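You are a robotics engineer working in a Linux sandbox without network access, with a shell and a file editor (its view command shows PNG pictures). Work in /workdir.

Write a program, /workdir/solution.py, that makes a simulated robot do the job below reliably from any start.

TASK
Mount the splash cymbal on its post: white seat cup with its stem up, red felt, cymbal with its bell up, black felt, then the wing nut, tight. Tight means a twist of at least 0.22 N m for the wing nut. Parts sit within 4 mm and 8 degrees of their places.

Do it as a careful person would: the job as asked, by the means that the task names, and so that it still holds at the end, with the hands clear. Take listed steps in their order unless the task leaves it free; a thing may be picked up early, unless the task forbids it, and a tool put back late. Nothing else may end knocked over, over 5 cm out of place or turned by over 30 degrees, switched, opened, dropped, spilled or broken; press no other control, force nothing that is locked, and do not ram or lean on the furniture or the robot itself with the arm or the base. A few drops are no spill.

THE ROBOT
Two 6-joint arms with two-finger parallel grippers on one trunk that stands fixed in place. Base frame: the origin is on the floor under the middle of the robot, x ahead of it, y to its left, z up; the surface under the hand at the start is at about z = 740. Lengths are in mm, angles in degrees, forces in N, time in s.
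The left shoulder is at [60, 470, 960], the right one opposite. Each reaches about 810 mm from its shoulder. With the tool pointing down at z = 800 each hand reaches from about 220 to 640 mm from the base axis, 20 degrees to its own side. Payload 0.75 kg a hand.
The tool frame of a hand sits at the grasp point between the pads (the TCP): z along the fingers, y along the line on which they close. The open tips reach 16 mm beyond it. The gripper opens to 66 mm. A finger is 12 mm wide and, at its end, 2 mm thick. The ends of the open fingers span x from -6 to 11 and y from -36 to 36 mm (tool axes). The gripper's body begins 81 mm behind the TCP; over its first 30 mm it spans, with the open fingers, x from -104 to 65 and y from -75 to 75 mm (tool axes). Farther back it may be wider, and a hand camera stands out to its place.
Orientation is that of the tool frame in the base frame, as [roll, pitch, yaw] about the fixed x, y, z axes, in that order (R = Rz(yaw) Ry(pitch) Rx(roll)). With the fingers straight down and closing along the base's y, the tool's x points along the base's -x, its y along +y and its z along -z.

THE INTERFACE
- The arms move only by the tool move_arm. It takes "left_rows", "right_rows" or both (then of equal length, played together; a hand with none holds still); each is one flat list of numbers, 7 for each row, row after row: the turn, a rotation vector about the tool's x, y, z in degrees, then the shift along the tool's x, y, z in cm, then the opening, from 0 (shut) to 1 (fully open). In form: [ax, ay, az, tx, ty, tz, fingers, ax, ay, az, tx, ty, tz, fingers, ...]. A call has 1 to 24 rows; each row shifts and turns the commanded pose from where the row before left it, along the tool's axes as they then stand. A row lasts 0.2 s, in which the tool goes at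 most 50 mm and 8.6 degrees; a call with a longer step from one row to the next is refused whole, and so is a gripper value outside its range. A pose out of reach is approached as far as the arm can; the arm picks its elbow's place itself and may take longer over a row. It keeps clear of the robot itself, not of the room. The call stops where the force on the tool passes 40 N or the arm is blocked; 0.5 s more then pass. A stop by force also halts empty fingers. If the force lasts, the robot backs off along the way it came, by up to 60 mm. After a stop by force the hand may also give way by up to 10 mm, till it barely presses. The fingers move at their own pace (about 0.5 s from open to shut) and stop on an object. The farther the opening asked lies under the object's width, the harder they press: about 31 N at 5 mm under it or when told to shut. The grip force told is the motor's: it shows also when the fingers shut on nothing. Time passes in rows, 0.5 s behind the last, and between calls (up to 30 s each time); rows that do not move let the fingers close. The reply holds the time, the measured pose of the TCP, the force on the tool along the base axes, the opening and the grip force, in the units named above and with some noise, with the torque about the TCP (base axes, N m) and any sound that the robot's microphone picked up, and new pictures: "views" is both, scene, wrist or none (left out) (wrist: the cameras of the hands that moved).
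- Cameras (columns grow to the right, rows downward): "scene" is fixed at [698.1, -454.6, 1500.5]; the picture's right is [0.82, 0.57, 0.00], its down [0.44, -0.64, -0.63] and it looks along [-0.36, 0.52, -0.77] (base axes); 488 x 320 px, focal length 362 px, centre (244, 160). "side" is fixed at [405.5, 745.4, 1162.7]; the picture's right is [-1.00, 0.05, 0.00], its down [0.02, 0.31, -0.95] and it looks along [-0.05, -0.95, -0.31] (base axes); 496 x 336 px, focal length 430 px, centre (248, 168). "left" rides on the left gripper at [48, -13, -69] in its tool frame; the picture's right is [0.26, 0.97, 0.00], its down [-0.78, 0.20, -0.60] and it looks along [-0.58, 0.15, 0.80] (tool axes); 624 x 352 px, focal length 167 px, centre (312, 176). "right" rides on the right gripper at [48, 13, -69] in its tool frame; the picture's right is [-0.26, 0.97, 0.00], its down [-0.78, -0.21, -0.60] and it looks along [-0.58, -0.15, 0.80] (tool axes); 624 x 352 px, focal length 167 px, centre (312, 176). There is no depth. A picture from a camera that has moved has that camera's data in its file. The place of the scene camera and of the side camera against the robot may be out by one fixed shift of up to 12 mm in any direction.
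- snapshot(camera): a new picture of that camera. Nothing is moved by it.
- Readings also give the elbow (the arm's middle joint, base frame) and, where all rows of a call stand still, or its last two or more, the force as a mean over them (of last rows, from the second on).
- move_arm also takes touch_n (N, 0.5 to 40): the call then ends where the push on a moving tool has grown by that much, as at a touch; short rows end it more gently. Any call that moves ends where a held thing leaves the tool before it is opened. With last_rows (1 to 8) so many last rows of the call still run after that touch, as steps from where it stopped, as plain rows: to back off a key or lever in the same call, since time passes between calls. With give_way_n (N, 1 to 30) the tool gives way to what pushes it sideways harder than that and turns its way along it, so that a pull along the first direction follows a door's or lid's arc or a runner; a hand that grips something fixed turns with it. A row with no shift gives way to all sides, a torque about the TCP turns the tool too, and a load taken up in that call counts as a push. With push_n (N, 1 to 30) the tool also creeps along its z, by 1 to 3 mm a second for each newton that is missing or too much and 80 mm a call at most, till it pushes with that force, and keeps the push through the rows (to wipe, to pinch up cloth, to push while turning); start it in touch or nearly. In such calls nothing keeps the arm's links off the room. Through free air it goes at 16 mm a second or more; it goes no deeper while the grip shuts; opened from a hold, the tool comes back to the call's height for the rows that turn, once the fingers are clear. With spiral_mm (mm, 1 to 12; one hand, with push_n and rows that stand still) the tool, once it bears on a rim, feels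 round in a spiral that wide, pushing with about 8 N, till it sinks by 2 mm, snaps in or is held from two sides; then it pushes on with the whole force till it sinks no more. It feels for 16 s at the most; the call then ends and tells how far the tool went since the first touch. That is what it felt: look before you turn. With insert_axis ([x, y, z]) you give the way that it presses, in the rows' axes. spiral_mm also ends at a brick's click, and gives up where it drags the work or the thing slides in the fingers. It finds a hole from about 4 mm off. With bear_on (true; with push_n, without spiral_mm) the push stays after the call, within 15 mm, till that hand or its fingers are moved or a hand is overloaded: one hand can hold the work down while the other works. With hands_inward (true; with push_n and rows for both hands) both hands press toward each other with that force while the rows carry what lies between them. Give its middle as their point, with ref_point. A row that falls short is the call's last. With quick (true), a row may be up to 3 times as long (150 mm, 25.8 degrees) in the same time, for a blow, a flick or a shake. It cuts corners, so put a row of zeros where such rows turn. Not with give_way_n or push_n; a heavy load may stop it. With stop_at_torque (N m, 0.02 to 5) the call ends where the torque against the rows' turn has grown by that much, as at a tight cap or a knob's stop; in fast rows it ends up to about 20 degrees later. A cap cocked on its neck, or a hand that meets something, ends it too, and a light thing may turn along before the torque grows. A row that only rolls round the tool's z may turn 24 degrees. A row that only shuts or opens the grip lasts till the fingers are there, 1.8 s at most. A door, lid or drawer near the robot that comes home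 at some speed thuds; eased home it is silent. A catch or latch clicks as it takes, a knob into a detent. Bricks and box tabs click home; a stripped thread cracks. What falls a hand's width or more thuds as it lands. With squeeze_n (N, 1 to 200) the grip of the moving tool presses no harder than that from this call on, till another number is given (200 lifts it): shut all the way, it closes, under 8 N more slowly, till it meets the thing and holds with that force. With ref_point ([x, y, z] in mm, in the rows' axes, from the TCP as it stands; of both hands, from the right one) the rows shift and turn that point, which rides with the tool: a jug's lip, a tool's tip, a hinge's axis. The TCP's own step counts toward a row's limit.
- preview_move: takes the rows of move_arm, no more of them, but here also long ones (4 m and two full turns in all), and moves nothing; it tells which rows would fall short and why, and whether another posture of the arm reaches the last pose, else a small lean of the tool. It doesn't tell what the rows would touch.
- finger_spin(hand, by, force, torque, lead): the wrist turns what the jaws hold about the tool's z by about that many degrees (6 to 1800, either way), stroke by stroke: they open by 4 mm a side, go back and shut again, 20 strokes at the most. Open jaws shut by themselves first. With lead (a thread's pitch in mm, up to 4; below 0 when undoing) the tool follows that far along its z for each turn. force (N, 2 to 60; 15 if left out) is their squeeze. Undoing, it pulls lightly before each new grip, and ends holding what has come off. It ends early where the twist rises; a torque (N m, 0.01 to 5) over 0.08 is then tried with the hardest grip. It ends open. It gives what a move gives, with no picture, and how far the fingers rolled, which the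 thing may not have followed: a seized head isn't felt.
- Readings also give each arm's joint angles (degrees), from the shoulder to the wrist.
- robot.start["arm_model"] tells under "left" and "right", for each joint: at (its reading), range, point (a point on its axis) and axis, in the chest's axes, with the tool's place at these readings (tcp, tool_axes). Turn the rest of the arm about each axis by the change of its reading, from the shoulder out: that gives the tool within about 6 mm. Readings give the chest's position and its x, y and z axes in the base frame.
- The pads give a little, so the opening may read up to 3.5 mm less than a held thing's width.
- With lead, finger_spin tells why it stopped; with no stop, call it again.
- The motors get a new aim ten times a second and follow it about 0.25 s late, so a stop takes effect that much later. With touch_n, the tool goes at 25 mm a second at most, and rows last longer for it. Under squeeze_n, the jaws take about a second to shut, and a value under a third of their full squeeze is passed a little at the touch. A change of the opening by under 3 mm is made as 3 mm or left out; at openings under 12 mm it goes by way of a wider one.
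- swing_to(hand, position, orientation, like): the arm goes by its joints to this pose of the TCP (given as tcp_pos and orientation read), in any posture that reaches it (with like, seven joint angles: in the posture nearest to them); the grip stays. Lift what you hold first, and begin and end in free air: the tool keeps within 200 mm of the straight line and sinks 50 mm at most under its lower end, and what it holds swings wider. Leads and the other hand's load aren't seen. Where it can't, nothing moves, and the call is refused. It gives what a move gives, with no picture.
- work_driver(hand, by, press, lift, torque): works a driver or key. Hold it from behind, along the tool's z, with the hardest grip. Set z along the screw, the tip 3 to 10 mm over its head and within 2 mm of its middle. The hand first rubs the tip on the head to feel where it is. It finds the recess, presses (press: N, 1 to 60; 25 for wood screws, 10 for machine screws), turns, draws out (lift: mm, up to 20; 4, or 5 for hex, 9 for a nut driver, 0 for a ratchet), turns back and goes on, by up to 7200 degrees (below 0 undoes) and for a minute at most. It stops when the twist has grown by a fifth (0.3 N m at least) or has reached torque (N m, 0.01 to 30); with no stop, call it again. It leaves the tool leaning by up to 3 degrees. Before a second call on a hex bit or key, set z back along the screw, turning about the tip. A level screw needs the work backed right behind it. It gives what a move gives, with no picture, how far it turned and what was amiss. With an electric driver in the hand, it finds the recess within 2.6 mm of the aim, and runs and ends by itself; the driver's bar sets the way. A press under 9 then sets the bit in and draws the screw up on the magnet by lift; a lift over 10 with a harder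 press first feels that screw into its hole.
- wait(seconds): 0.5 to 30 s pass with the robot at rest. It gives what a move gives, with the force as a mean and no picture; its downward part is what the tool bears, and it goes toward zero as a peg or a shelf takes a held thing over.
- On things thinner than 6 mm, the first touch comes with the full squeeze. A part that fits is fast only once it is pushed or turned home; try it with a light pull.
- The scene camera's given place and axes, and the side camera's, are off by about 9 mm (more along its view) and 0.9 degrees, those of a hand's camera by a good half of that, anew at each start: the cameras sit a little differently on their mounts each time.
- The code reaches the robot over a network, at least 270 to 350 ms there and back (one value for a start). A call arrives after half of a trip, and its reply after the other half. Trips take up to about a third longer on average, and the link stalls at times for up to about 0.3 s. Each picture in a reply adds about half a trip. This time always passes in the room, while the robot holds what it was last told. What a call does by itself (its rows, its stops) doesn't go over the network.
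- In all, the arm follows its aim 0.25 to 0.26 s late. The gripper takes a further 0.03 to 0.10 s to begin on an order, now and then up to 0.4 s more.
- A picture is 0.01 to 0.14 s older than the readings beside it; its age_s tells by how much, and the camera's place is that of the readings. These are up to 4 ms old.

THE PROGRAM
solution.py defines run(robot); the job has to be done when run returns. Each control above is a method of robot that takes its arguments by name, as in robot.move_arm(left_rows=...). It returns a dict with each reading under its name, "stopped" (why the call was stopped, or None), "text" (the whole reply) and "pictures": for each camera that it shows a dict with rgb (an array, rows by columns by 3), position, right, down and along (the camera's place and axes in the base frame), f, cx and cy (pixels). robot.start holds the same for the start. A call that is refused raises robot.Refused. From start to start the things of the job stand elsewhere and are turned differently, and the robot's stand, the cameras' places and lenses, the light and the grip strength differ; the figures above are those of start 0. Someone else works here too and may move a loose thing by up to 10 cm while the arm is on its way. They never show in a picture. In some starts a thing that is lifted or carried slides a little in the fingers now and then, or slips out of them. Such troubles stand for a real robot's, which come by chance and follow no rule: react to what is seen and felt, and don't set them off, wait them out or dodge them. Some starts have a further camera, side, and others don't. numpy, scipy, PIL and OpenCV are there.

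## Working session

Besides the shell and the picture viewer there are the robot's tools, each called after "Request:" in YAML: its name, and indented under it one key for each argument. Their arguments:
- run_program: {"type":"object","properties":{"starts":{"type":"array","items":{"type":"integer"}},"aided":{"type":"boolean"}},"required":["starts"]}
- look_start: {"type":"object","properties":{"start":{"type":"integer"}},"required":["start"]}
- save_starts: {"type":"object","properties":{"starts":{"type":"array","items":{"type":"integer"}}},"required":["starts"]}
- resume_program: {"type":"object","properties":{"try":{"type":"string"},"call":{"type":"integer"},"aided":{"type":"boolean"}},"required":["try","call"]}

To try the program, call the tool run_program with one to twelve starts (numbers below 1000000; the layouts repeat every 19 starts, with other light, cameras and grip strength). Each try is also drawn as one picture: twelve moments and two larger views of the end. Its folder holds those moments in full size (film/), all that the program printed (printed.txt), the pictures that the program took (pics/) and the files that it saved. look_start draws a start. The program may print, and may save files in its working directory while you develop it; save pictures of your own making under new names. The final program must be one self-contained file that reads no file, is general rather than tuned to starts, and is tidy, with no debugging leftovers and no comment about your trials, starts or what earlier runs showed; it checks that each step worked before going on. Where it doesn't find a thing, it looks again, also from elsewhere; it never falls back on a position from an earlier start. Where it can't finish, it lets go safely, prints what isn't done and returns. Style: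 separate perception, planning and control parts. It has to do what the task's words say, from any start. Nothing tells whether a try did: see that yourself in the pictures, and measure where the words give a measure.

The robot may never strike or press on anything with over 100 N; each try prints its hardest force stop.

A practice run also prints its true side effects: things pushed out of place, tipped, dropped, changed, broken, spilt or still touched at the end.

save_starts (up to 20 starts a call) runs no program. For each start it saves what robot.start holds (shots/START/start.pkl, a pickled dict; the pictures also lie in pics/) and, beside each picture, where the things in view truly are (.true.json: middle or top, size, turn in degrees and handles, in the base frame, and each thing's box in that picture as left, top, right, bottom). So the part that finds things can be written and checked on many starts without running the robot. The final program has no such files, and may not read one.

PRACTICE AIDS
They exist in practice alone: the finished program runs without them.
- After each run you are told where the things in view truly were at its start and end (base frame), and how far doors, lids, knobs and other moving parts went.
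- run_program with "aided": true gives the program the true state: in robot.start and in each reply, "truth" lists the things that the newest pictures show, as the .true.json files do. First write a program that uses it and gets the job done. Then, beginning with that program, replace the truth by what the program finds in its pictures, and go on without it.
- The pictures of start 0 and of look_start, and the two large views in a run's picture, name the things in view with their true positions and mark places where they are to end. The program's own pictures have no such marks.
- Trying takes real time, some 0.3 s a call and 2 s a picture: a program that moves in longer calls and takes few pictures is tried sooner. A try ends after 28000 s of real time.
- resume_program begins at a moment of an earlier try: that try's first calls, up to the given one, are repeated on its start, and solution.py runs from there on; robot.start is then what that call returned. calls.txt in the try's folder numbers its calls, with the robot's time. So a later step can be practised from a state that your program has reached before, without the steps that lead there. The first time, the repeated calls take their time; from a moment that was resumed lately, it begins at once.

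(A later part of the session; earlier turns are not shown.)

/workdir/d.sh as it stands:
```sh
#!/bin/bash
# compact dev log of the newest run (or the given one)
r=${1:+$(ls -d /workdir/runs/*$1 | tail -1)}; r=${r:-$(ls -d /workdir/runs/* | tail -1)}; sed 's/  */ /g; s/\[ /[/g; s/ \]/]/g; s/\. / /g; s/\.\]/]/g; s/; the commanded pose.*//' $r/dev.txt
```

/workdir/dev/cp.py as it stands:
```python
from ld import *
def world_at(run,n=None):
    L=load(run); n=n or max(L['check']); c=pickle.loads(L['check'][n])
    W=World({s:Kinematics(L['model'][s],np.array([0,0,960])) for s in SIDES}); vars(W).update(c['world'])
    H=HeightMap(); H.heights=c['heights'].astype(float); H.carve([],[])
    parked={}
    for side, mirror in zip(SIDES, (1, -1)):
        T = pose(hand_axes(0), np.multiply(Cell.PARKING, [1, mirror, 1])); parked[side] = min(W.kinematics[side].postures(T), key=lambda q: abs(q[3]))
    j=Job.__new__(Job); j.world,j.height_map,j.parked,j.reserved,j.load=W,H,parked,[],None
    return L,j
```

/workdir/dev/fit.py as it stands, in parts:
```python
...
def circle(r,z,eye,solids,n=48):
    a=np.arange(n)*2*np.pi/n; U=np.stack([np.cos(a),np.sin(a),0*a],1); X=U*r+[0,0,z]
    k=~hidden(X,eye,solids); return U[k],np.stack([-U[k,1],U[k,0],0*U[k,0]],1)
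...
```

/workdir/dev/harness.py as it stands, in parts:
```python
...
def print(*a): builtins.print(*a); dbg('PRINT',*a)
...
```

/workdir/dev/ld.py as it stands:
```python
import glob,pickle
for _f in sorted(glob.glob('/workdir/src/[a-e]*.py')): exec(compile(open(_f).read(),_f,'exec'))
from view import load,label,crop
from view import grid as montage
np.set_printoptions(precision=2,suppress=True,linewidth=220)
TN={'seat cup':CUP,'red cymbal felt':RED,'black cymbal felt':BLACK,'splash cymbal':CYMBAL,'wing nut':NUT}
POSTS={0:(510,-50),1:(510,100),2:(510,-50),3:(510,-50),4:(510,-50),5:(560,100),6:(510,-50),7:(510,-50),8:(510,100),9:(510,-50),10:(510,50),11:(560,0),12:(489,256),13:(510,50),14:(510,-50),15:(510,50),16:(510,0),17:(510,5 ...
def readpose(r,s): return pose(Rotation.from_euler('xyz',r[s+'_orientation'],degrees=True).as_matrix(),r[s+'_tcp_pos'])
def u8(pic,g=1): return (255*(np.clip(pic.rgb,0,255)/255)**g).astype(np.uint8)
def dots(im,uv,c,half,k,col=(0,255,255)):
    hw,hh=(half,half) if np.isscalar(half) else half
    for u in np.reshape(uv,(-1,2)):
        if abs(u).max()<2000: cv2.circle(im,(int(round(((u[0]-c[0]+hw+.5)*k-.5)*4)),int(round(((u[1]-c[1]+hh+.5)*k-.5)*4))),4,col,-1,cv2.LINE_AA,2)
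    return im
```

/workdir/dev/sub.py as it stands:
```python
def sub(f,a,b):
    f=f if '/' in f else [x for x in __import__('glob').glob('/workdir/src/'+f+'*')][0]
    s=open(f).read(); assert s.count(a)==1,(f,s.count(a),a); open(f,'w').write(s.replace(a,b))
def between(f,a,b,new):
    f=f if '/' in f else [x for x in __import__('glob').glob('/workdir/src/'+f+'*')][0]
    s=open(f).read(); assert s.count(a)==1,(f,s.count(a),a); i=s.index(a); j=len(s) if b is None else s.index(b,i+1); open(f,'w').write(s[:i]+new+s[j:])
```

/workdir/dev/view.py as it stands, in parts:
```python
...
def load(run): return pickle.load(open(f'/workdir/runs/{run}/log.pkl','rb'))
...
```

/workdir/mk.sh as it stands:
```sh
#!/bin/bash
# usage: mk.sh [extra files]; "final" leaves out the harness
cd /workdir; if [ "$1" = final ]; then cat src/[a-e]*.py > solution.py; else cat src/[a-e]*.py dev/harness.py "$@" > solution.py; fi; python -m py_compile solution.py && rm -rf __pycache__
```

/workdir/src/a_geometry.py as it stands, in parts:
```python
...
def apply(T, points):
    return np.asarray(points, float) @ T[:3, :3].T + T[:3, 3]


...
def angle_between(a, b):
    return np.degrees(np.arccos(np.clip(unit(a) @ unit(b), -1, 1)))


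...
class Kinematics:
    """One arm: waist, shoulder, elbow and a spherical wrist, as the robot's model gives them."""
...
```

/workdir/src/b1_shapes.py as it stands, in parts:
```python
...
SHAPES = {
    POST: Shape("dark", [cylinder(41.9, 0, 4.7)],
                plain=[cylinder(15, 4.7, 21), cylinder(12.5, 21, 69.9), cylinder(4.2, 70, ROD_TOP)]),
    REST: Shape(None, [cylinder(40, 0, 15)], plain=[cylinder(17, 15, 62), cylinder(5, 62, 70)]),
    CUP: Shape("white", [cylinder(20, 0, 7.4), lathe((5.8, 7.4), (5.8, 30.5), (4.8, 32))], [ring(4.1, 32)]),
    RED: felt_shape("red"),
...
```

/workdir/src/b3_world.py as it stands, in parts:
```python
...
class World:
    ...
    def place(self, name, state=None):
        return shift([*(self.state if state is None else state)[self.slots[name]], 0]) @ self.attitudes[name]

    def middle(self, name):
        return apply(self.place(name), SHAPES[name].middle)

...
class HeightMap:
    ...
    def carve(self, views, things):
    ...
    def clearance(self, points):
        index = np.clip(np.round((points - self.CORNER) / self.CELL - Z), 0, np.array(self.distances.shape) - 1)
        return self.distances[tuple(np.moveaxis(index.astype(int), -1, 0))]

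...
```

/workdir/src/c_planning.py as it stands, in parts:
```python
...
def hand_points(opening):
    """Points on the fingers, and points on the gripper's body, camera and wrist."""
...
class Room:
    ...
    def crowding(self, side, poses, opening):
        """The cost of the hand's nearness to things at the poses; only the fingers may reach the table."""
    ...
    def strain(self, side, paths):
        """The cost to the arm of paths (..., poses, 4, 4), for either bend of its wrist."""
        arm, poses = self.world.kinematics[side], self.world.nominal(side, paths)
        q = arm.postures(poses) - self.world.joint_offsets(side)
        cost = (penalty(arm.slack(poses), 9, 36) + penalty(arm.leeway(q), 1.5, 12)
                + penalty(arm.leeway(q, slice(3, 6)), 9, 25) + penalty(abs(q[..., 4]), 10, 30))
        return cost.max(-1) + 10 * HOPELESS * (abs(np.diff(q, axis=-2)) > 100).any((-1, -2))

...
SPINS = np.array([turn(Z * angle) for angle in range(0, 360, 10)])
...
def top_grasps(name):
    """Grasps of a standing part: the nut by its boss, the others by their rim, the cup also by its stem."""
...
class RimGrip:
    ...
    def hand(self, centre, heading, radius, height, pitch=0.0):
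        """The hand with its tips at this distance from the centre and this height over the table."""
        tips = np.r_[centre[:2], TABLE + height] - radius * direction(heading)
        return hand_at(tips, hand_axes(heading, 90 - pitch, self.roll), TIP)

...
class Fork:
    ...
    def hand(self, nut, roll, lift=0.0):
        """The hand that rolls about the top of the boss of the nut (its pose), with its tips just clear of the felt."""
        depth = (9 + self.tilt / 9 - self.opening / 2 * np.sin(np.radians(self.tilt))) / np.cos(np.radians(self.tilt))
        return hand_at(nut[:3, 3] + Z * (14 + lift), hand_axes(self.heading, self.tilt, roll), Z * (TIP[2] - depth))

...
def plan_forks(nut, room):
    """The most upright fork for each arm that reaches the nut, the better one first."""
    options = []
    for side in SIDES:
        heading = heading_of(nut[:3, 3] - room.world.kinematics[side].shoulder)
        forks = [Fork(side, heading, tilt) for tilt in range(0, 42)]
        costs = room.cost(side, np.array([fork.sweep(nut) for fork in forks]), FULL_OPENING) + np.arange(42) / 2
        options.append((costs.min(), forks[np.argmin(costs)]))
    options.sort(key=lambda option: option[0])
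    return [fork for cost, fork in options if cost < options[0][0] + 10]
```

```bash
cd /workdir && ./d.sh 064_start89 | grep -E "PRINT|PLAN|  !|hand wing|route|match|find.*\[|grip|contact" | cut -c1-170 | head -60
```

```text
#261 match wing nut [0.06, 0.03, 0.02] [323.5 101.8 752.5] y21 t0 
#270 find wing nut [357.2 122.6 749.4] y-165 t126 
#273 match wing nut [0.3, 0.27, 0.55] [355.9 124.8 752.5] y12 t180 
#273 PLAN wing nut left 35 w14L t0 h174 at [355.9 124.8] -> (array([325., 0]), 'lie') t0 h174
#276 match wing nut [0.6] [355.9 124.7 752.5] y12 t180 
#278 match wing nut [0.49] [356.7 124.9 752.5] y12 t180 
#280 match wing nut [0.63] [356.5 124.9 752.5] y12 t180 
#281 move l contact [358.4 126.1 759.2] miss [0.2 0.2 -0.1 -1.3 1.2 0.2] F [-0.5 -0.8 1.8]
#282 grip 19.4
#284 grip 19.4
#285 hand wing nut 0.62 d [0.2 0.8 0.4 1.8 -0.1 -2.9] [354.6 126.4 797] y12 t179 true [354 124 796] y-168 t179 z43 op 19.4
#289 move l contact [328.1 0.7 756.9] miss [-0.2 -0.3 -0.1 -0.7 0.6 -0] F [-2.4 4.2 3.8]
#294 match wing nut [0.43, 0.29, 0.52] [324.6 -0 752.5] y8 t180 true [323 -1 753] y-172 t180 z0
#294 PLAN wing nut right 6 w45.5 t42 h98 at [324.6 -0] -> (array([327.1, -12.1]), 'lie') t38 h100
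#298 match wing nut [0.47] [324.2 -0.4 752.5] y8 t180 true [323 -1 753] y-172 t180 z0
#300 match wing nut [0.45] [324.2 0.6 752.5] y9 t180 true [323 -1 753] y-172 t180 z0
#302 match wing nut [0.53] [324.3 2.6 752.5] y5 t180 true [323 -1 753] y-172 t180 z0
#303 move r contact [325 -3.5 759.2] miss [0.2 0.1 0.1 0.3 -1.1 1.4] F [0 -5.9 9.4]
#304 grip 46.1
#306 grip 46.1
#307 hand wing nut 0.57 d [-4.1 0.6 -3.5 1.4 -0.4 -2.4] [325.2 -1.9 792.1] y10 t179 true [324 -3 791] y-173 t180 z39 op 46.1
#312 move r contact [326.6 -3.5 758.4] miss [0.2 -0.1 0.3 0.1 1.4 3] F [-2.6 -3.6 4.6]
#318 match wing nut [0.28, 0.54, 0.24] [325.3 -0.1 750.5] y-171 t90 true [324 -2 750] y10 t90 z0
#318 PLAN wing nut left 6 w45.5 t26 h-81 at [327.4 -12.4] -> (array([384.3, 302]), 'up') t54 h-70
#321 match wing nut [0.55] [325.4 -0.4 750.5] y-168 t90 true [324 -2 750] y10 t90 z0
#323 match wing nut [0.6] [326.3 -0.3 750.5] y-168 t90 true [324 -2 750] y10 t90 z0
#325 match wing nut [0.62] [325.5 -0.1 750.5] y-169 t90 true [324 -2 750] y10 t90 z0
#326 move l contact [322.9 14.3 760.6] miss [-0.3 -0.2 -0 0.3 -1 1.6] F [-2.5 1.9 1.2]
#327 grip 46.1
#329 grip 46.1
#330 hand wing nut 0.71 d [-1.9 0.5 -0.2 0.4 0.1 -0.3] [326 3.4 789.3] y-170 t90 true [324 1 790] y9 t96 z39 op 46.1
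#331 route 3 [-19, 22]
#339 move l contact [382 306.7 771.1] miss [0 0 -0.3 -1.1 -0.2 0.2] F [-2.4 0.3 3.2]
#344 match wing nut [0.56, 0.28, 0.33] [387.8 305.3 752.5] y15 t0 true [388 303 753] y-165 t0 z0
#344 PLAN wing nut left 0 w20 t16 h-165 at [387.8 305.3] -> post t16 h-10
#347 match wing nut [0.49] [388.7 305.2 752.5] y15 t0 true [388 303 753] y-165 t0 z0
#349 match wing nut [0.52] [388 305.6 752.5] y15 t0 true [388 303 753] y-165 t0 z0
#351 match wing nut [0.36] [387.8 305.5 752.5] y16 t0 true [388 303 753] y-165 t0 z0
#352 move l contact [391.5 308.1 757.1] miss [0.1 0.5 -0.4 -2.7 0.8 -1.8] F [-2.6 0.4 2.4]
#353 grip 20.5
#355 grip 20.5
#356 hand wing nut 0.66 d [0.5 -1.7 0.4 0.2 0.1 2.1] [387.8 306.1 790.7] y15 t2 true [388 303 793] y-165 t1 z40 op 20.5
#357 route 3 [0, 3]
#362 hand wing nut 0.64 d [0.2 3.4 -0.2 1.1 -0.1 0.5] [514.2 55.4 886.5] y171 t3 true [512 53 888] y-10 t2 z134 op 20.5
#364 move l contact [505.6 53.2 872.5] miss [-0.1 0.1 -0.1 -1 -0.3 0.2] F [0.1 -0.9 1.8]
#367 hand wing nut 0.61 d [0.8 -0.3 0.6 -0.1 -0.1 -3.7] [512.1 52.3 862.8] y170 t1 true [510 50 864] y-10 t0 z111 op 20.5
#370 PLAN forks [('left', 17, -43), ('right', 34, 49)]
#373 route 3 [-9, 3]
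#457 move l contact [509.5 55.3 865.7] miss [0 0 0.3 -0.7 1.4 -4.8] F [4.9 -5.5 -1]
#471 move l contact [510.6 54.8 867.2] miss [0 -0.1 -0.1 0.3 0.9 -2.1] F [4 -3.7 -0.9]
#489 route 3 [-6, 3]
#502 move r contact [508.9 48.6 867.4] miss [0.2 0.2 -0.2 0.6 0.9 -1.1] F [-4.7 -4.7 3.2]
#504 move r contact [506.5 49.5 867.6] miss [0.2 0.4 -0.2 -1.8 1.8 -0.9] F [0.8 3.2 -1.4]
#574 move l contact [509.7 54.6 863] miss [0.4 0.1 -0.3 -0.6 0.8 -3.4] F [-0.1 -0.5 5.6]
#576 move l contact [509.8 54.8 864.4] miss [0.1 -0.3 -0.1 -0.6 0.9 -2] F [2.7 -3 -0.5]
#589 route 3 [-5, 3]
```

```bash
cd /workdir && ./d.sh 064_start89 | awk -F'[# ]' '$2>=370' | grep -E "stroke|onpost|!" | cut -c1-190 | sed 's/onpost wing nut//; s/true \[510 50 /[/'; grep -n "force on" runs/064_start89/dev.txt | cut -c1-200
```

```text
#370  0.54 [-0.4 -1.2 8.2] y169 t4 [864] y-10 t0 z111
#377  0.54 [-0.6 0.2 8.8] y170 t1 [864] y-10 t0 z111
#387 stroke l False from -24 24:0.02 72:0.02 120:0.02 155:0.06 off [-1.1 -1.5 1.4]
#388  0.50 [0.3 0.7 7.7] y26 t2 [864] y-155 t0 z111
#399 stroke l False from -59 -11:0.05 37:0.06 85:0.01 133:0.09 155:0.03 off [0.2 1.7 -0.8]
#400  0.53 [0.7 0.7 7.3] y25 t2 [863] y24 t0 z110
#411 stroke l False from -58 -10:0.02 38:0.04 86:0.07 133:0.02 155:0.03 off [0.9 -0.7 4.8]
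#412  0.53 [0.4 0.5 6.5] y20 t2 [863] y-160 t0 z110
#423 stroke l False from -54 -6:0.05 42:0.03 89:0.10 138:0.04 155:-0.00 off [-0.5 -0.4 0.7]
#424  0.54 [0.5 0.6 6.2] y24 t0 [862] y23 t0 z109
#435 stroke l False from -57 -9:0.06 39:0.00 87:0.06 134:0.02 155:0.01 off [1 -0.8 4.8]
#436  0.54 [0 0.5 4.8] y24 t1 [861] y-157 t0 z109
#447 stroke l False from -57 -10:0.03 39:0.03 86:0.02 134:0.01 155:0.02 off [0.4 -0.4 -0.3]
#448  0.50 [0.5 0.6 4.7] y24 t2 [861] y23 t0 z108
#456 ! move_arm stopped in row 15 (left hand): the held thing left the tool
#460 stroke l False from -57 -10:0.04 39:0.04 87:0.10 116:0.04! 154:0.10 off [1.4 2.1 1.2]
#461  0.53 [0.4 0.6 3.5] y28 t2 [860] y-152 t0 z107
#470 ! move_arm stopped in row 20 (left hand): the held thing left the tool
#474 stroke l False from -61 -13:0.07 35:0.05 82:0.11 120:0.03! 154:0.07 off [1.7 1.8 0.1]
#475  0.54 [0.4 0.6 3.9] y27 t0 [859] y26 t0 z107
#484 ! move_arm stopped in row 3 (left hand): the held thing left the tool
#485 stroke l False from -60 -12:0.08 36:0.07 84:0.12 off [-0.4 -2.5 3.3]
#486  0.56 [-0.1 0.2 2.1] y100 t2 [859] y-80 t0 z106
#494  0.50 [0.2 0.6 2.2] y98 t2 [859] y-80 t0 z106
#501 ! move_arm stopped in row 10 (right hand): the force on the tool passed its limit at 59 N (the readin
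#508 stroke r False from -45 3:0.01 50:0.05 65:0.01! 104:0.27 143:0.07 155:0.08 off [0.5 0.9 3.5]
#509  0.50 [1.8 0.4 1.4] y120 t3 [858] y119 t0 z106
#521 stroke r False from -64 -17:-0.01 31:0.02 79:0.09 127:0.05 155:0.06 off [0.8 1.3 4.4]
#522  0.46 [1.5 0.4 1.3] y123 t3 [858] y-57 t0 z105
#534 stroke r False from -68 -21:0.08 28:0.04 76:0.09 124:0.05 155:0.02 off [0.7 2.8 4.9]
#535  0.49 [0.8 1.2 0.9] y110 t3 [857] y110 t0 z104
#546 stroke r False from -56 -8:0.06 40:0.02 88:0.12 off [3.7 2.8 10.8]
#547  0.54 [-0.3 0.9 -0.2] y54 t3 [857] y55 t0 z104
#553  0.58 [-1 1.1 0.7] y55 t2 [857] y55 t0 z104
#565 stroke l False from -87 -40:0.05 8:0.06 56:0.02 104:0.13 152:0.09 155:0.17 off [1.1 -0.4 2.3]
#566  0.52 [-0.3 1.6 0.6] y26 t1 [856] y-155 t0 z104
#573 ! move_arm stopped in row 5 (left hand): the held thing left the tool
#575 ! move_arm stopped in row 13 (left hand): the torque grew by the amount asked
#584 ! move_arm stopped in row 3 (left hand): the held thing left the tool
#585 stroke l True from -59 -11:0.06 36:0.18 44:0.15! 56:0.10! 50:-0.01 52:0.02 54:0.04 56:0.06 57:0.19 58:0.46 59:0.79 off [0.1 1.4 0.9]
#586  0.45 [0.1 -0.3 -1] y131 t1 [856] y131 t0 z103
135:#501   ! move_arm stopped in row 10 (right hand): the force on the tool passed its limit at 59 N (the readin
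```

```bash
cd /workdir && grep -o -H -E "#[0-9]+ +! [a-z_]+ stopped[^:]*: the force on the tool passed its limit at [0-9]+ N" runs/04[5-9]*/dev.txt runs/05*/dev.txt runs/06*/dev.txt | sed 's/runs.//; s/.dev.txt//; s/: the force on the tool passed its limit at//' ; for d in runs/05[78]* runs/061*; do echo "${d#runs/} $(grep -h 'PLAN forks' $d/dev.txt | head -1 | cut -d' ' -f4-) $(grep '  stroke' $d/dev.txt | awk '{printf "%s", $3}') $(grep -c 'held thing' $d/dev.txt)"; done
```

```text
051_start6:#271   ! move_arm stopped in row 24 (right hand) 40 N
057_start75:#408   ! move_arm stopped in row 3 (left hand) 40 N
060_start84:#176   ! swing_to stopped (left hand) 79 N
060_start87:#557   ! move_arm stopped in row 1 (right hand) 40 N
064_start89:#501   ! move_arm stopped in row 10 (right hand) 59 N
057_start65   0
057_start68 [('right', 33, 43), ('left', 34, -43)] rllrllrrrlllllrllllll 3
057_start71 [('right', 15, 43), ('left', 34, -49)] rrrrrrrrrrrrrr 5
057_start72 [('left', 20, -43), ('right', 36, 49)] llllllllllllll 6
057_start73 [('left', 24, -46), ('right', 24, 46)] llllllllllllll 2
057_start74 [('left', 15, -43), ('right', 34, 49)] lllllllllllllll 7
057_start75 [('left', 15, -43), ('right', 33, 49)] llllllllllllll 2
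058_start65 [('left', 13, -39)] llllllllllllllll 5
058_start76 [('right', 14, 43)] rrrrrrrrrrrrr 6
058_start77 [('left', 8, -39)] llllllllllllll 4
058_start78 [('right', 13, 43)] rrrrrrrrrrrrrr 4
058_start79 [('right', 15, 43)] rrrrrrrrrrrrrr 2
058_start80   2
058_start81 [('left', 16, -36)] llllllllllllll 4
058_start82 [('right', 16, 43), ('left', 33, -49)] rrrrrrrrrrrrrr 5
061_start101 [('right', 14, 43)] rrrrrrrrrrrrrr 2
061_start104 [('right', 15, 43), ('left', 31, -49)] rrrrrrrrrrrrrr 5
061_start106 [('right', 33, 43), ('left', 36, -43)] rrllrlrllrrrllrlrrrrr 0
061_start88   0
061_start89 [('left', 17, -43), ('right', 35, 49)] l 6
061_start90 [('right', 14, 43)] rrrrrrrrrrrrrr 3
061_start91 [('left', 19, -42), ('right', 35, 49)] llllllllllllll 6
061_start92 [('left', 23, -46), ('right', 25, 46)] lrrrrrrrrrrrrr 6
```

```bash
cd /workdir && python3 - <<'E'
import sys; sys.path.insert(0,'dev')
from sub import *
sub('c','if cost < options[0][0] + 10]','if cost < options[0][0] + 5]')
sub('c','"""The most upright fork for each arm that reaches the nut, the better one first."""','"""The most upright fork of the better placed arm, and that of the other arm if it is nearly as good."""')
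E
./mk.sh; cat s.sh
```

```text
#!/bin/bash
# short account of runs with the given number
for r in /workdir/runs/$1*; do b=$(basename $r); echo "== $b $(grep END $r/dev.txt) strokes $(grep -c ' stroke' $r/dev.txt) stops $(grep -c '  ! move_arm stop' $r/dev.txt) seeks $(grep -c '  seek' $r/dev.txt)"; /workdir/d.sh $b | grep -E "PRINT|REFUSED|limit|blocked|Error" | cut -c1-130; /workdir/d.sh $b | grep " stroke" | tail -${2:-1} | cut -c1-200; done
```

Request:
run_program:
  starts: [107,125,110,111,112,113,114,115,116,117]
  aided: true

```text
start 107: the program ran to its end; ended at 1009 s after 483 calls; force stops 0; side effects: none; picture: runs/065_start107/film.png
truly, at the start (base frame, mm): seat cup middle [477.0, 91.0, 756.0], turned -12.0 degrees; red cymbal felt middle [575.0, 138.0, 746.0], turned -35.0 degrees; splash cymbal middle [352.0, 319.0, 794.0], turned -8.0 degrees; black cymbal felt middle [384.0, 3.0, 746.0], turned -98.0 degrees; wing nut middle [554.0, 238.0, 750.0], turned 116.0 degrees; cymbal rest middle [352.0, 319.0, 775.0], turned -8.0 degrees; amplifier leaflet middle [443.0, 542.0, 873.0], turned 135.0 degrees
truly, at the end (base frame, mm): seat cup middle [467.0, 254.0, 826.0], turned -17.0 degrees; red cymbal felt middle [467.0, 254.0, 824.0], turned -5.0 degrees; splash cymbal middle [467.0, 253.0, 822.0], turned -33.0 degrees; black cymbal felt middle [468.0, 254.0, 837.0], turned 102.0 degrees; wing nut middle [467.0, 255.0, 856.0], turned 113.0 degrees; amplifier leaflet middle [443.0, 542.0, 873.0], turned 135.0 degrees; cymbal rest middle [352.0, 319.0, 775.0], turned -8.0 degrees

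start 125: the program ran to its end; ended at 1204 s after 530 calls; force stops 0; side effects: none; picture: runs/065_start125/film.png
truly, at the start (base frame, mm): seat cup middle [425.0, -221.0, 756.0], turned 179.0 degrees; red cymbal felt middle [416.0, -61.0, 746.0], turned -175.0 degrees; splash cymbal middle [538.0, 202.0, 794.0], turned -84.0 degrees; black cymbal felt middle [429.0, -151.0, 746.0], turned -163.0 degrees; wing nut middle [494.0, 73.0, 750.0], turned -152.0 degrees; cymbal rest middle [538.0, 202.0, 775.0], turned -84.0 degrees; brass base plate middle [500.0, -415.0, 761.0], turned -90.0 degrees
truly, at the end (base frame, mm): seat cup middle [560.0, 0.0, 826.0], turned 167.0 degrees; red cymbal felt middle [560.0, 1.0, 824.0], turned 22.0 degrees; splash cymbal middle [560.0, 1.0, 822.0], turned 162.0 degrees; black cymbal felt middle [560.0, 0.0, 838.0], turned 13.0 degrees; wing nut middle [560.0, 0.0, 856.0], turned -38.0 degrees; brass base plate middle [500.0, -415.0, 761.0], turned -90.0 degrees; white spacer middle [480.0, -555.0, 747.0], turned -90.0 degrees; pickup cover middle [605.0, -415.0, 748.0], turned -93.0 degrees

start 110: the program ran to its end; ended at 960 s after 434 calls; force stops 0; side effects: none; picture: runs/065_start110/film.png
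truly, at the start (base frame, mm): seat cup middle [415.0, 145.0, 756.0], turned -88.0 degrees; red cymbal felt middle [431.0, 11.0, 746.0], turned 23.0 degrees; splash cymbal middle [469.0, 251.0, 794.0], turned -122.0 degrees; black cymbal felt middle [319.0, -160.0, 746.0], turned 13.0 degrees; wing nut middle [438.0, -69.0, 750.0], turned 33.0 degrees; cymbal rest middle [469.0, 251.0, 775.0], turned -122.0 degrees; amplifier leaflet middle [696.0, 270.0, 873.0], turned 90.0 degrees; brass base plate middle [450.0, -365.0, 761.0], turned -90.0 degrees; pickup cover middle [555.0, -365.0, 748.0], turned -93.0 degrees
truly, at the end (base frame, mm): seat cup middle [510.0, 50.0, 826.0], turned -170.0 degrees; red cymbal felt middle [510.0, 50.0, 824.0], turned -2.0 degrees; splash cymbal middle [509.0, 51.0, 822.0], turned -122.0 degrees; black cymbal felt middle [509.0, 50.0, 837.0], turned -35.0 degrees; wing nut middle [510.0, 50.0, 856.0], turned 150.0 degrees; white spacer middle [430.0, -505.0, 747.0], turned -90.0 degrees; brass base plate middle [450.0, -365.0, 761.0], turned -90.0 degrees; cymbal rest middle [468.0, 252.0, 775.0], turned -122.0 degrees; pickup cover middle [555.0, -365.0, 748.0], turned -93.0 degrees

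start 111: the program ran to its end; ended at 1283 s after 594 calls; force stops 1, the hardest at 78 N; side effects: none; picture: runs/065_start111/film.png
truly, at the start (base frame, mm): seat cup middle [363.0, 117.0, 756.0], turned 12.0 degrees; red cymbal felt middle [320.0, -216.0, 746.0], turned -152.0 degrees; splash cymbal middle [486.0, 177.0, 794.0], turned -91.0 degrees; black cymbal felt middle [371.0, -32.0, 746.0], turned 61.0 degrees; wing nut middle [497.0, -147.0, 750.0], turned 86.0 degrees; brass base plate middle [450.0, -415.0, 761.0], turned -90.0 degrees; cymbal rest middle [486.0, 177.0, 775.0], turned -91.0 degrees; pickup cover middle [555.0, -415.0, 748.0], turned -93.0 degrees; pickup leaflet middle [724.0, -330.0, 873.0], turned -90.0 degrees
truly, at the end (base frame, mm): seat cup middle [510.0, -1.0, 826.0], turned -103.0 degrees; red cymbal felt middle [510.0, -1.0, 824.0], turned 87.0 degrees; splash cymbal middle [510.0, -1.0, 822.0], turned -110.0 degrees; black cymbal felt middle [510.0, -2.0, 838.0], turned 9.0 degrees; wing nut middle [510.0, 0.0, 856.0], turned 59.0 degrees; brass base plate middle [450.0, -415.0, 761.0], turned -90.0 degrees; plate rest middle [450.0, -415.0, 747.0], turned -90.0 degrees; white spacer middle [430.0, -555.0, 747.0], turned -90.0 degrees; pickup cover middle [555.0, -415.0, 748.0], turned -93.0 degrees
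wing nut: stopped in row 4 (left hand): the held thing left the tool; the commanded pose is now the measured one; trying again

start 112: the program ran to its end; ended at 1040 s after 472 calls; force stops 0; side effects: none; picture: runs/065_start112/film.png
truly, at the start (base frame, mm): seat cup middle [542.0, -27.0, 756.0], turned 106.0 degrees; red cymbal felt middle [414.0, -43.0, 746.0], turned -131.0 degrees; splash cymbal middle [468.0, 237.0, 794.0], turned -104.0 degrees; black cymbal felt middle [407.0, -183.0, 746.0], turned 85.0 degrees; wing nut middle [477.0, -61.0, 750.0], turned -106.0 degrees; cymbal rest middle [468.0, 237.0, 775.0], turned -104.0 degrees; amplifier leaflet middle [696.0, 270.0, 873.0], turned 90.0 degrees; brass base plate middle [450.0, -365.0, 761.0], turned -90.0 degrees; pickup cover middle [555.0, -365.0, 748.0], turned -93.0 degrees
truly, at the end (base frame, mm): seat cup middle [510.0, 49.0, 826.0], turned 84.0 degrees; red cymbal felt middle [510.0, 49.0, 824.0], turned -108.0 degrees; splash cymbal middle [510.0, 50.0, 822.0], turned -96.0 degrees; black cymbal felt middle [511.0, 49.0, 838.0], turned 130.0 degrees; wing nut middle [510.0, 50.0, 856.0], turned -99.0 degrees; white spacer middle [430.0, -505.0, 747.0], turned -90.0 degrees; brass base plate middle [450.0, -365.0, 761.0], turned -90.0 degrees; cymbal rest middle [468.0, 237.0, 775.0], turned -105.0 degrees; pickup cover middle [555.0, -365.0, 748.0], turned -93.0 degrees
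wing nut: it is no longer where it was; trying again

start 113: the program ran to its end; ended at 993 s after 432 calls; force stops 0; side effects: none; picture: runs/065_start113/film.png
truly, at the start (base frame, mm): seat cup middle [503.0, 135.0, 756.0], turned -179.0 degrees; red cymbal felt middle [396.0, -167.0, 746.0], turned -135.0 degrees; splash cymbal middle [452.0, 277.0, 794.0], turned -75.0 degrees; black cymbal felt middle [538.0, -53.0, 746.0], turned -135.0 degrees; wing nut middle [444.0, -71.0, 750.0], turned -139.0 degrees; cymbal rest middle [452.0, 277.0, 775.0], turned -75.0 degrees; amplifier leaflet middle [696.0, 270.0, 873.0], turned 90.0 degrees
truly, at the end (base frame, mm): seat cup middle [510.0, 51.0, 826.0], turned -99.0 degrees; red cymbal felt middle [510.0, 50.0, 824.0], turned -55.0 degrees; splash cymbal middle [510.0, 52.0, 822.0], turned -72.0 degrees; black cymbal felt middle [510.0, 50.0, 837.0], turned 171.0 degrees; wing nut middle [510.0, 50.0, 856.0], turned 98.0 degrees; white spacer middle [430.0, -505.0, 747.0], turned -90.0 degrees; brass base plate middle [450.0, -365.0, 761.0], turned -90.0 degrees; cymbal rest middle [452.0, 277.0, 775.0], turned -75.0 degrees; pickup cover middle [555.0, -365.0, 748.0], turned -93.0 degrees

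start 114: the program ran to its end; ended at 977 s after 426 calls; force stops 0; side effects: none; picture: runs/065_start114/film.png
truly, at the start (base frame, mm): seat cup middle [368.0, -63.0, 756.0], turned -102.0 degrees; red cymbal felt middle [554.0, -228.0, 746.0], turned -51.0 degrees; splash cymbal middle [466.0, 162.0, 794.0], turned -100.0 degrees; black cymbal felt middle [462.0, -162.0, 746.0], turned 18.0 degrees; wing nut middle [621.0, -116.0, 750.0], turned -157.0 degrees; cymbal rest middle [466.0, 162.0, 775.0], turned -100.0 degrees; brass base plate middle [450.0, -465.0, 761.0], turned -90.0 degrees
truly, at the end (base frame, mm): seat cup middle [510.0, -50.0, 826.0], turned -73.0 degrees; red cymbal felt middle [509.0, -51.0, 824.0], turned -15.0 degrees; splash cymbal middle [509.0, -50.0, 822.0], turned -101.0 degrees; black cymbal felt middle [510.0, -51.0, 838.0], turned 1.0 degrees; wing nut middle [510.0, -50.0, 857.0], turned -10.0 degrees; brass base plate middle [450.0, -465.0, 761.0], turned -90.0 degrees; white spacer middle [430.0, -605.0, 747.0], turned -90.0 degrees; pickup cover middle [555.0, -465.0, 748.0], turned -93.0 degrees
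wing nut: stopped in row 5 (right hand): the held thing left the tool; the commanded pose is now the measured one; trying again

start 115: the program ran to its end; ended at 957 s after 424 calls; force stops 0; side effects: none; picture: runs/065_start115/film.png
truly, at the start (base frame, mm): seat cup middle [379.0, 36.0, 756.0], turned 58.0 degrees; red cymbal felt middle [463.0, 203.0, 746.0], turned -75.0 degrees; splash cymbal middle [469.0, 321.0, 794.0], turned -111.0 degrees; black cymbal felt middle [352.0, -152.0, 746.0], turned -17.0 degrees; wing nut middle [506.0, -117.0, 750.0], turned -67.0 degrees; cymbal rest middle [469.0, 321.0, 775.0], turned -111.0 degrees; brass base plate middle [450.0, -315.0, 761.0], turned -90.0 degrees; amplifier leaflet middle [696.0, 320.0, 873.0], turned 90.0 degrees; pickup cover middle [555.0, -315.0, 748.0], turned -93.0 degrees; pickup leaflet middle [724.0, -230.0, 873.0], turned -90.0 degrees
truly, at the end (base frame, mm): seat cup middle [509.0, 100.0, 826.0], turned 15.0 degrees; red cymbal felt middle [510.0, 100.0, 824.0], turned -175.0 degrees; splash cymbal middle [509.0, 99.0, 822.0], turned -118.0 degrees; black cymbal felt middle [509.0, 100.0, 838.0], turned 54.0 degrees; wing nut middle [510.0, 100.0, 857.0], turned 112.0 degrees; white spacer middle [430.0, -455.0, 747.0], turned -90.0 degrees; cymbal rest middle [469.0, 321.0, 775.0], turned -112.0 degrees; brass base plate middle [450.0, -315.0, 761.0], turned -90.0 degrees; pickup cover middle [555.0, -315.0, 748.0], turned -93.0 degrees

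start 116: the program ran to its end; ended at 1025 s after 461 calls; force stops 0; side effects: none; picture: runs/065_start116/film.png
truly, at the start (base frame, mm): seat cup middle [382.0, -40.0, 756.0], turned 104.0 degrees; red cymbal felt middle [390.0, -314.0, 746.0], turned 42.0 degrees; splash cymbal middle [383.0, 144.0, 794.0], turned -109.0 degrees; black cymbal felt middle [423.0, -121.0, 746.0], turned 49.0 degrees; wing nut middle [608.0, -97.0, 750.0], turned -62.0 degrees; cymbal rest middle [383.0, 144.0, 775.0], turned -109.0 degrees; amplifier leaflet middle [696.0, 170.0, 873.0], turned 90.0 degrees
truly, at the end (base frame, mm): seat cup middle [511.0, -50.0, 826.0], turned 152.0 degrees; red cymbal felt middle [511.0, -49.0, 824.0], turned 176.0 degrees; splash cymbal middle [510.0, -50.0, 822.0], turned -103.0 degrees; black cymbal felt middle [511.0, -50.0, 837.0], turned 67.0 degrees; wing nut middle [510.0, -50.0, 856.0], turned -169.0 degrees; brass base plate middle [450.0, -465.0, 761.0], turned -90.0 degrees; white spacer middle [430.0, -605.0, 747.0], turned -90.0 degrees; pickup cover middle [555.0, -465.0, 748.0], turned -93.0 degrees

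start 117: the program ran to its end; ended at 875 s after 572 calls; force stops 0; side effects: none; picture: runs/065_start117/film.png
truly, at the start (base frame, mm): seat cup middle [486.0, -194.0, 756.0], turned 142.0 degrees; red cymbal felt middle [512.0, -323.0, 746.0], turned -65.0 degrees; splash cymbal middle [398.0, 133.0, 794.0], turned -108.0 degrees; black cymbal felt middle [581.0, -127.0, 746.0], turned 35.0 degrees; wing nut middle [364.0, -281.0, 750.0], turned 54.0 degrees; cymbal rest middle [398.0, 133.0, 775.0], turned -108.0 degrees; brass base plate middle [450.0, -465.0, 761.0], turned -90.0 degrees; plate rest middle [450.0, -465.0, 747.0], turned -90.0 degrees; pickup cover middle [555.0, -465.0, 748.0], turned -93.0 degrees; pickup leaflet middle [724.0, -380.0, 873.0], turned -90.0 degrees; white spacer middle [430.0, -605.0, 747.0], turned -90.0 degrees; amplifier leaflet middle [696.0, 170.0, 873.0], turned 90.0 degrees
truly, at the end (base frame, mm): seat cup middle [509.0, -50.0, 826.0], turned 173.0 degrees; red cymbal felt middle [509.0, -50.0, 824.0], turned 61.0 degrees; splash cymbal middle [510.0, -51.0, 822.0], turned -107.0 degrees; black cymbal felt middle [677.0, -102.0, 746.0], turned 29.0 degrees; wing nut middle [373.0, -75.0, 753.0], turned 175.0 degrees; brass base plate middle [450.0, -465.0, 761.0], turned -90.0 degrees; plate rest middle [450.0, -465.0, 747.0], turned -90.0 degrees; white spacer middle [430.0, -605.0, 747.0], turned -90.0 degrees; pickup cover middle [555.0, -465.0, 748.0], turned -93.0 degrees
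black felt: it is no longer where it was; trying again
black felt: no way to take it is seen; trying again
black felt: no way to take it is seen; trying again
black felt: no way to take it is seen; trying again
black felt: no way to take it is seen; trying again
black felt: no way to take it is seen; trying again
black felt: no way to take it is seen; trying again
black felt: no way to take it is seen; trying again
black felt: no way to take it is seen; trying again
black felt: no way to take it is seen; trying again
black felt: no way to take it is seen; trying again
Stopped: the black felt could not be handled. Not done: black felt not mounted, wing nut not mounted, wing nut not tight.
```

```bash
cd /workdir && ./d.sh 065_start117 | grep -E "PLAN black|PRINT|match black|STEP" | cut -c1-170 | head -16; n=$(grep "force on" runs/065_start111/dev.txt | head -1 | cut -d' ' -f1 | tr -d '#'); echo force at $n; ./d.sh 065_start111 | awk -F'[# ]' -v n=$n '$2>=n-30 && $2<=n+14' | cut -c1-200; grep -h "PLAN forks" runs/065_start111/dev.txt; grep '  stroke' runs/065_start111/dev.txt | awk '{printf "%s", $3}'
```

```text
#51 STEP wing nut make_ready
#99 STEP black felt make_ready
#99 PLAN black felt right 7 w33 t28 h30 at [577.9 -128] -> (array([310., -135]), 'up') t28 h130
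#105 match black felt [0.97] [585.9 -125.7 746] y8 t0 true [611 -120 746] y30 t0 z0
#107 match black felt [0.03] [571.2 -128.7 746] y-12 t0 true [677 -102 746] y29 t0 z0
#107 PRINT black felt: it is no longer where it was; trying again
#113 match black felt [0.0, 0.0] [569 -144 758.7] y-72 t90 true [677 -102 746] y29 t0 z0
#133 match black felt [0.98, 0.42] [674 -102.3 746] y-0 t0 true [677 -102 746] y29 t0 z0
#133 PLAN black felt right 1304 w33 t54 h50 at [674 -102.3] -> post t54 h0
#133 STEP seat cup mount
#162 STEP red felt mount
#219 STEP cymbal mount_cymbal
#224 match black felt [0.98, 0.43] [674.4 -102.6 746] y-0 t0 true [677 -102 746] y29 t0 z0
#266 STEP black felt mount
#266 PLAN black felt right 1303 w33 t49 h50 at [673.7 -102.4] -> post t49 h0
#286 PRINT black felt: no way to take it is seen; trying again
force at 581
#553 ! move_arm stopped in row 24 (left hand): the torque grew by the amount asked
#554 move l contact [510.9 6.3 867.9] miss [-0.1 -0.3 0.2 3 3.7 1.8] F [2.6 -0.1 -1.8]
#562 ! move_arm stopped in row 1 (left hand): the held thing left the tool
#567 stroke l False from -101 -56:0.17! -63:0.09 -61:0.14 -59:0.13 -57:0.22 -55:0.21 -54:0.27 -52:0.21 -49:0.05! -48:0.06 -46:0.09 2:0.10 off [17.8 18.8 8.8]
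#568 look l [526 22 875] corr [-0.1 0.1 0] YB
#568 onpost wing nut 0.52 [-0.7 0.6 0.3] y75 t1 true [510 0 856] y73 t0 z103
#569 move l [524.3 21.1 916.3] miss [0.1 0.3 -0.2 -1.9 -0.5 -4.5] F [-1 0.5 -2.6]
#574 look r [507 -2 911] corr [0.4 0.2 -0] YB
#574 onpost wing nut 0.45 [0.6 0.8 -0.7] y73 t1 true [510 0 856] y73 t0 z103
#580 ! move_arm stopped in row 12 (right hand): the torque grew by the amount asked
#581 ! move_arm stopped in row 9 (right hand): the force on the tool passed its limit at 78 N (the reading
#581 move r contact [509.9 -4.2 872.8] miss [1.2 0.4 -3.6 2.3 -1.2 6.7] F [2.1 2.1 5.9]
#585 stroke r True from -20 28:0.01 46:0.26! 43:0.54 43:0.84 off [2.3 -1.6 5.7]
#586 look r [510 -4 872] corr [0.2 0.1 -0.2] YB
#586 onpost wing nut 0.52 [0.6 1.2 -0.3] y59 t1 true [510 0 856] y59 t0 z104
#588 move r [507.6 -6.3 907.8] miss [-0.6 1.1 -0.6 -2.2 -2.2 -12.9] F [0.8 1.2 -2.2]
#590 END t 1282.6
#344 PLAN forks [('left', 23, -46), ('right', 25, 46)]
lllllllllllllrlr
```

View /workdir/runs/065_start117/film.png

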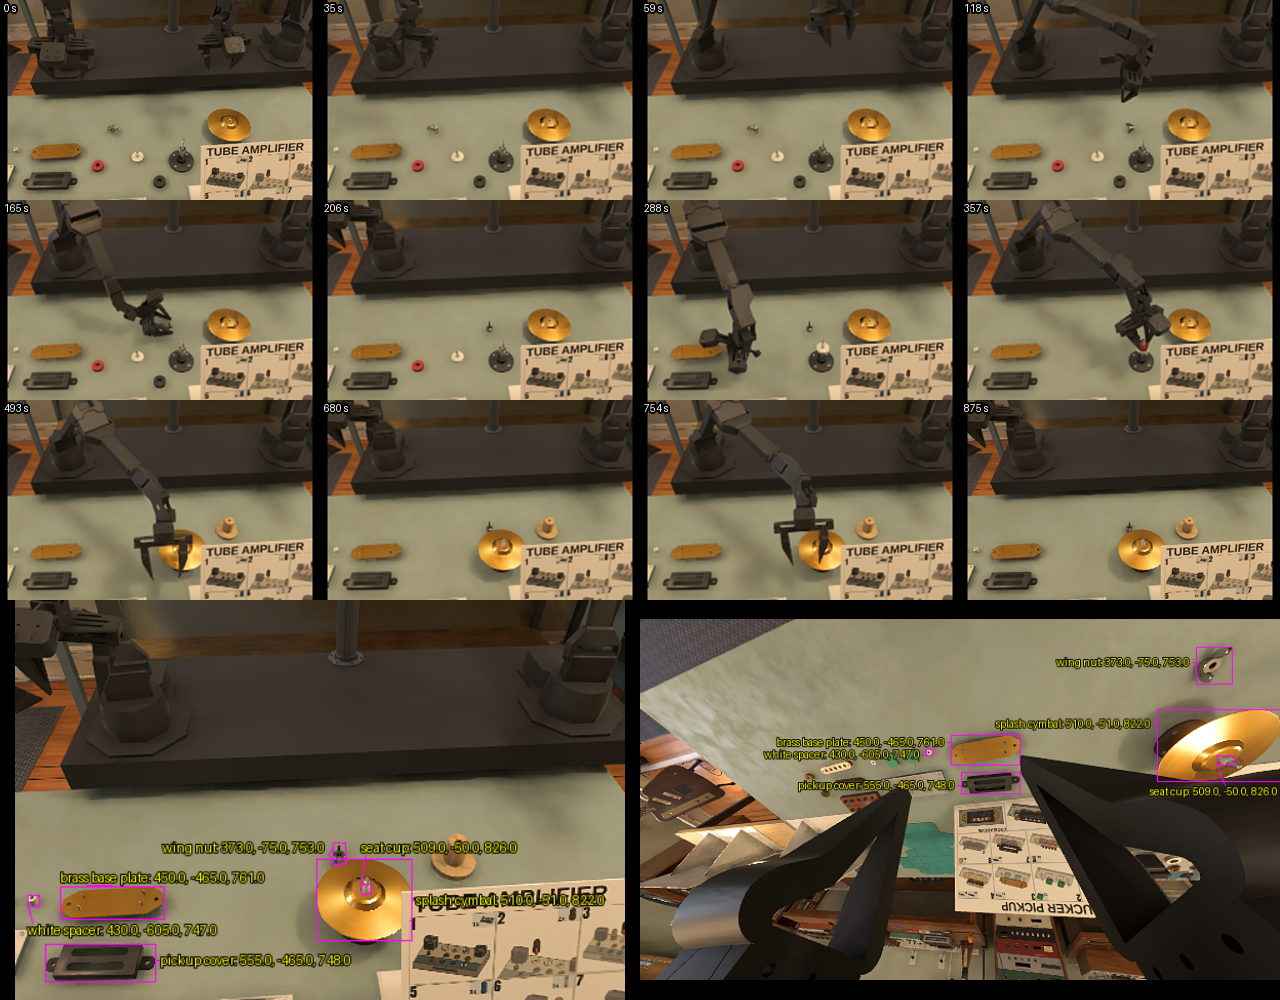

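```bash
cd /workdir/dev && cat > t_c.py <<'E'
from cp import *
np.set_printoptions(precision=1,suppress=True,linewidth=220)
L=load('065_start111'); C=L['calls']
for n in range(577,586):
    c=C[n-1]; r=c[2]; k=c[1]
    if 'right_tcp_pos' in r:
        rows=np.reshape(k.get('right_rows',[0]*7),(-1,7))
        print(n,c[0],len(rows),'sum',rows[:,:6].sum(0)*[1,1,1,10,10,10],np.array(r['right_tcp_pos']),np.array(r['right_joint angles'])[Kinematics.JOINTS],np.array(r['right_contact_force']),np.round(r['right_ft_torque'],2).tolist(),r['right_opening'])
print(C[580][2]['text'][:420]); print(np.reshape(C[580][1]['right_rows'],(-1,7))[:,:6]*[1,1,1,10,10,10])
L,j=world_at('065_start117',133); W=j.world
def draw(H):
    im=np.clip(H/280*255,0,255).astype(np.uint8); im=cv2.applyColorMap(im,cv2.COLORMAP_JET)[::-1,::-1]; im=cv2.resize(np.ascontiguousarray(im),None,fx=5,fy=5,interpolation=0)
    for n in W.attitudes:
        p=W.middle(n); cv2.circle(im,(int((720-p[1])/6*5),int((810-p[0])/6*5)),int(SHAPES[n].radius/6*5),(255,255,255),1)
    return im[:500,250:1000]
cv2.imwrite('/workdir/v/a.png',np.hstack([draw(j.height_map.heights),draw(L['heights'])]))
j.height_map.heights=L['heights']; j.height_map.carve([],[])
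room=j.room(BLACK); P=W.place(BLACK)@SPINS
for g in top_grasps(BLACK):
    if g.side=='right':
        T=(P@g.hand)[:,None]; s=room.strain('right',T).min(0); c=room.crowding('right',T,g.opening)[:,0]; i=np.argmin(s+c)
        f,b=hand_points(g.opening)
        if s[i]<500: print(round(angle_between(g.hand[:3,2],-Z)),i*10,round(s[i]),round(c[i]),room.clearance('right',apply(T[i,0],f)).min(),room.clearance('right',apply(T[i,0],b)).min())
E
OMP_NUM_THREADS=1 python3 t_c.py
```

```text
577 swing_to 1 sum [0 0 0 0 0 0] [507.4  -7.7 862.7] [ 45.9  50.4  51.2  -0.1  54.7 -22.3] [-0.9 -0.7 -2.2] [0.07, -0.06, -0.03] 66.1
578 move_arm 1 sum [0. 0. 0. 0. 0. 0.] [507.4  -7.6 863. ] [ 45.9  50.3  51.2   0.   54.7 -22.3] [0.5 1.6 0.2] [-0.1, 0.12, -0.02] 27.0
579 move_arm 24 sum [ 0.  0. 48.  0.  0.  0.] [510.4  -9.6 863.8] [45.7 50.3 51.2 -0.3 54.5 25.4] [2.8 1.9 0.3] [-0.04, 0.04, 0.01] 27.7
580 move_arm 24 sum [ 0.  0. 48.  0.  0.  0.] [510.1 -10.4 864.1] [45.7 50.3 51.1 -0.5 55.  44.3] [-1.3 -2.3 -1.9] [0.11, -0.15, 0.27] 29.3
581 move_arm 13 sum [ 0.3  1.3 -8.3  6.5  1.  11. ] [511.8  -8.5 870.8] [45.8 50.3 50.  -0.6 55.6 40.2] [2.1 2.1 5.9] [-0.11, 0.13, 0.12] 28.9
582 move_arm 1 sum [0. 0. 2. 0. 0. 0.] [511.9  -8.6 870.8] [45.7 50.3 49.9 -0.6 55.7 40.7] [-1.6 -3.2 -0.3] [0.06, -0.09, 0.58] 28.9
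583 move_arm 1 sum [0. 0. 2. 0. 0. 0.] [512.   -8.6 870.9] [45.7 50.3 49.9 -0.6 55.7 41.3] [ 0.6 -0.6  0. ] [-0.16, 0.04, 0.88] 29.3
584 move_arm 4 sum [  0.   0. -25.   0.   0.   0.] [511.3  -8.3 870.4] [45.7 50.3 49.9 -0.3 55.7 20.3] [2.8 2.4 1.7] [-0.08, 0.08, 0.02] 27.7
585 move_arm 1 sum [0. 0. 0. 0. 0. 0.] [511.4  -8.8 869.8] [45.7 50.3 50.  -0.4 55.7 19.7] [0.8 1.2 0.8] [-0.01, 0.03, 0.05] 65.7
t: 1270.2
left_tcp_pos: [317.6, 451.0, 1090.3]
left_orientation: [179.9, 0.0, 180.0]
left_contact_force: [0.5, -0.7, -0.6]
left_ft_torque: [0.0, -0.07, -0.01]
left_opening: 65.7
left_grip_force: 0.0
left_joint angles: [4.3, -18.8, 0.0, 103.7, -0.1, 95.2, 4.2]
left_elbow: [20.1, 473.0, 1263.1]
right_tcp_pos: [511.8, -8.5, 870.8]
right_orientation: [164.3, 18.7, -176.8]
right_contact_force: [2.1, 2.1, 5.9]
right_ft_tor
[[ 0.3  0.6 -0.8  2.9 -1.6  6.8]
 [ 0.2  0.4 -0.6  2.3 -1.1  3.7]
 [-0.   0.  -0.6  0.2  0.4  0. ]
 [-0.   0.  -0.6  0.2  0.5  0. ]
 [-0.   0.  -0.6  0.2  0.5  0. ]
 [-0.   0.  -0.6  0.2  0.5  0. ]
 [-0.   0.  -0.6  0.2  0.4  0. ]
 [-0.   0.  -0.6  0.   0.2  0. ]
 [-0.   0.  -0.6  0.   0.2  0. ]
 [-0.   0.  -0.6  0.   0.2  0. ]
 [-0.   0.  -0.6  0.   0.2  0. ]
 [-0.   0.  -0.6  0.   0.2  0. ]
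 [-0.   0.  -0.6  0.   0.2  0. ]]
39 30 43 1297 -3.0 -3.0
44 30 4 1297 -3.0 -3.0
49 20 4 1297 -3.0 -3.0
54 0 161 1022 -3.0 3.0
59 0 122 2127 -3.0 5.485281374238571
```

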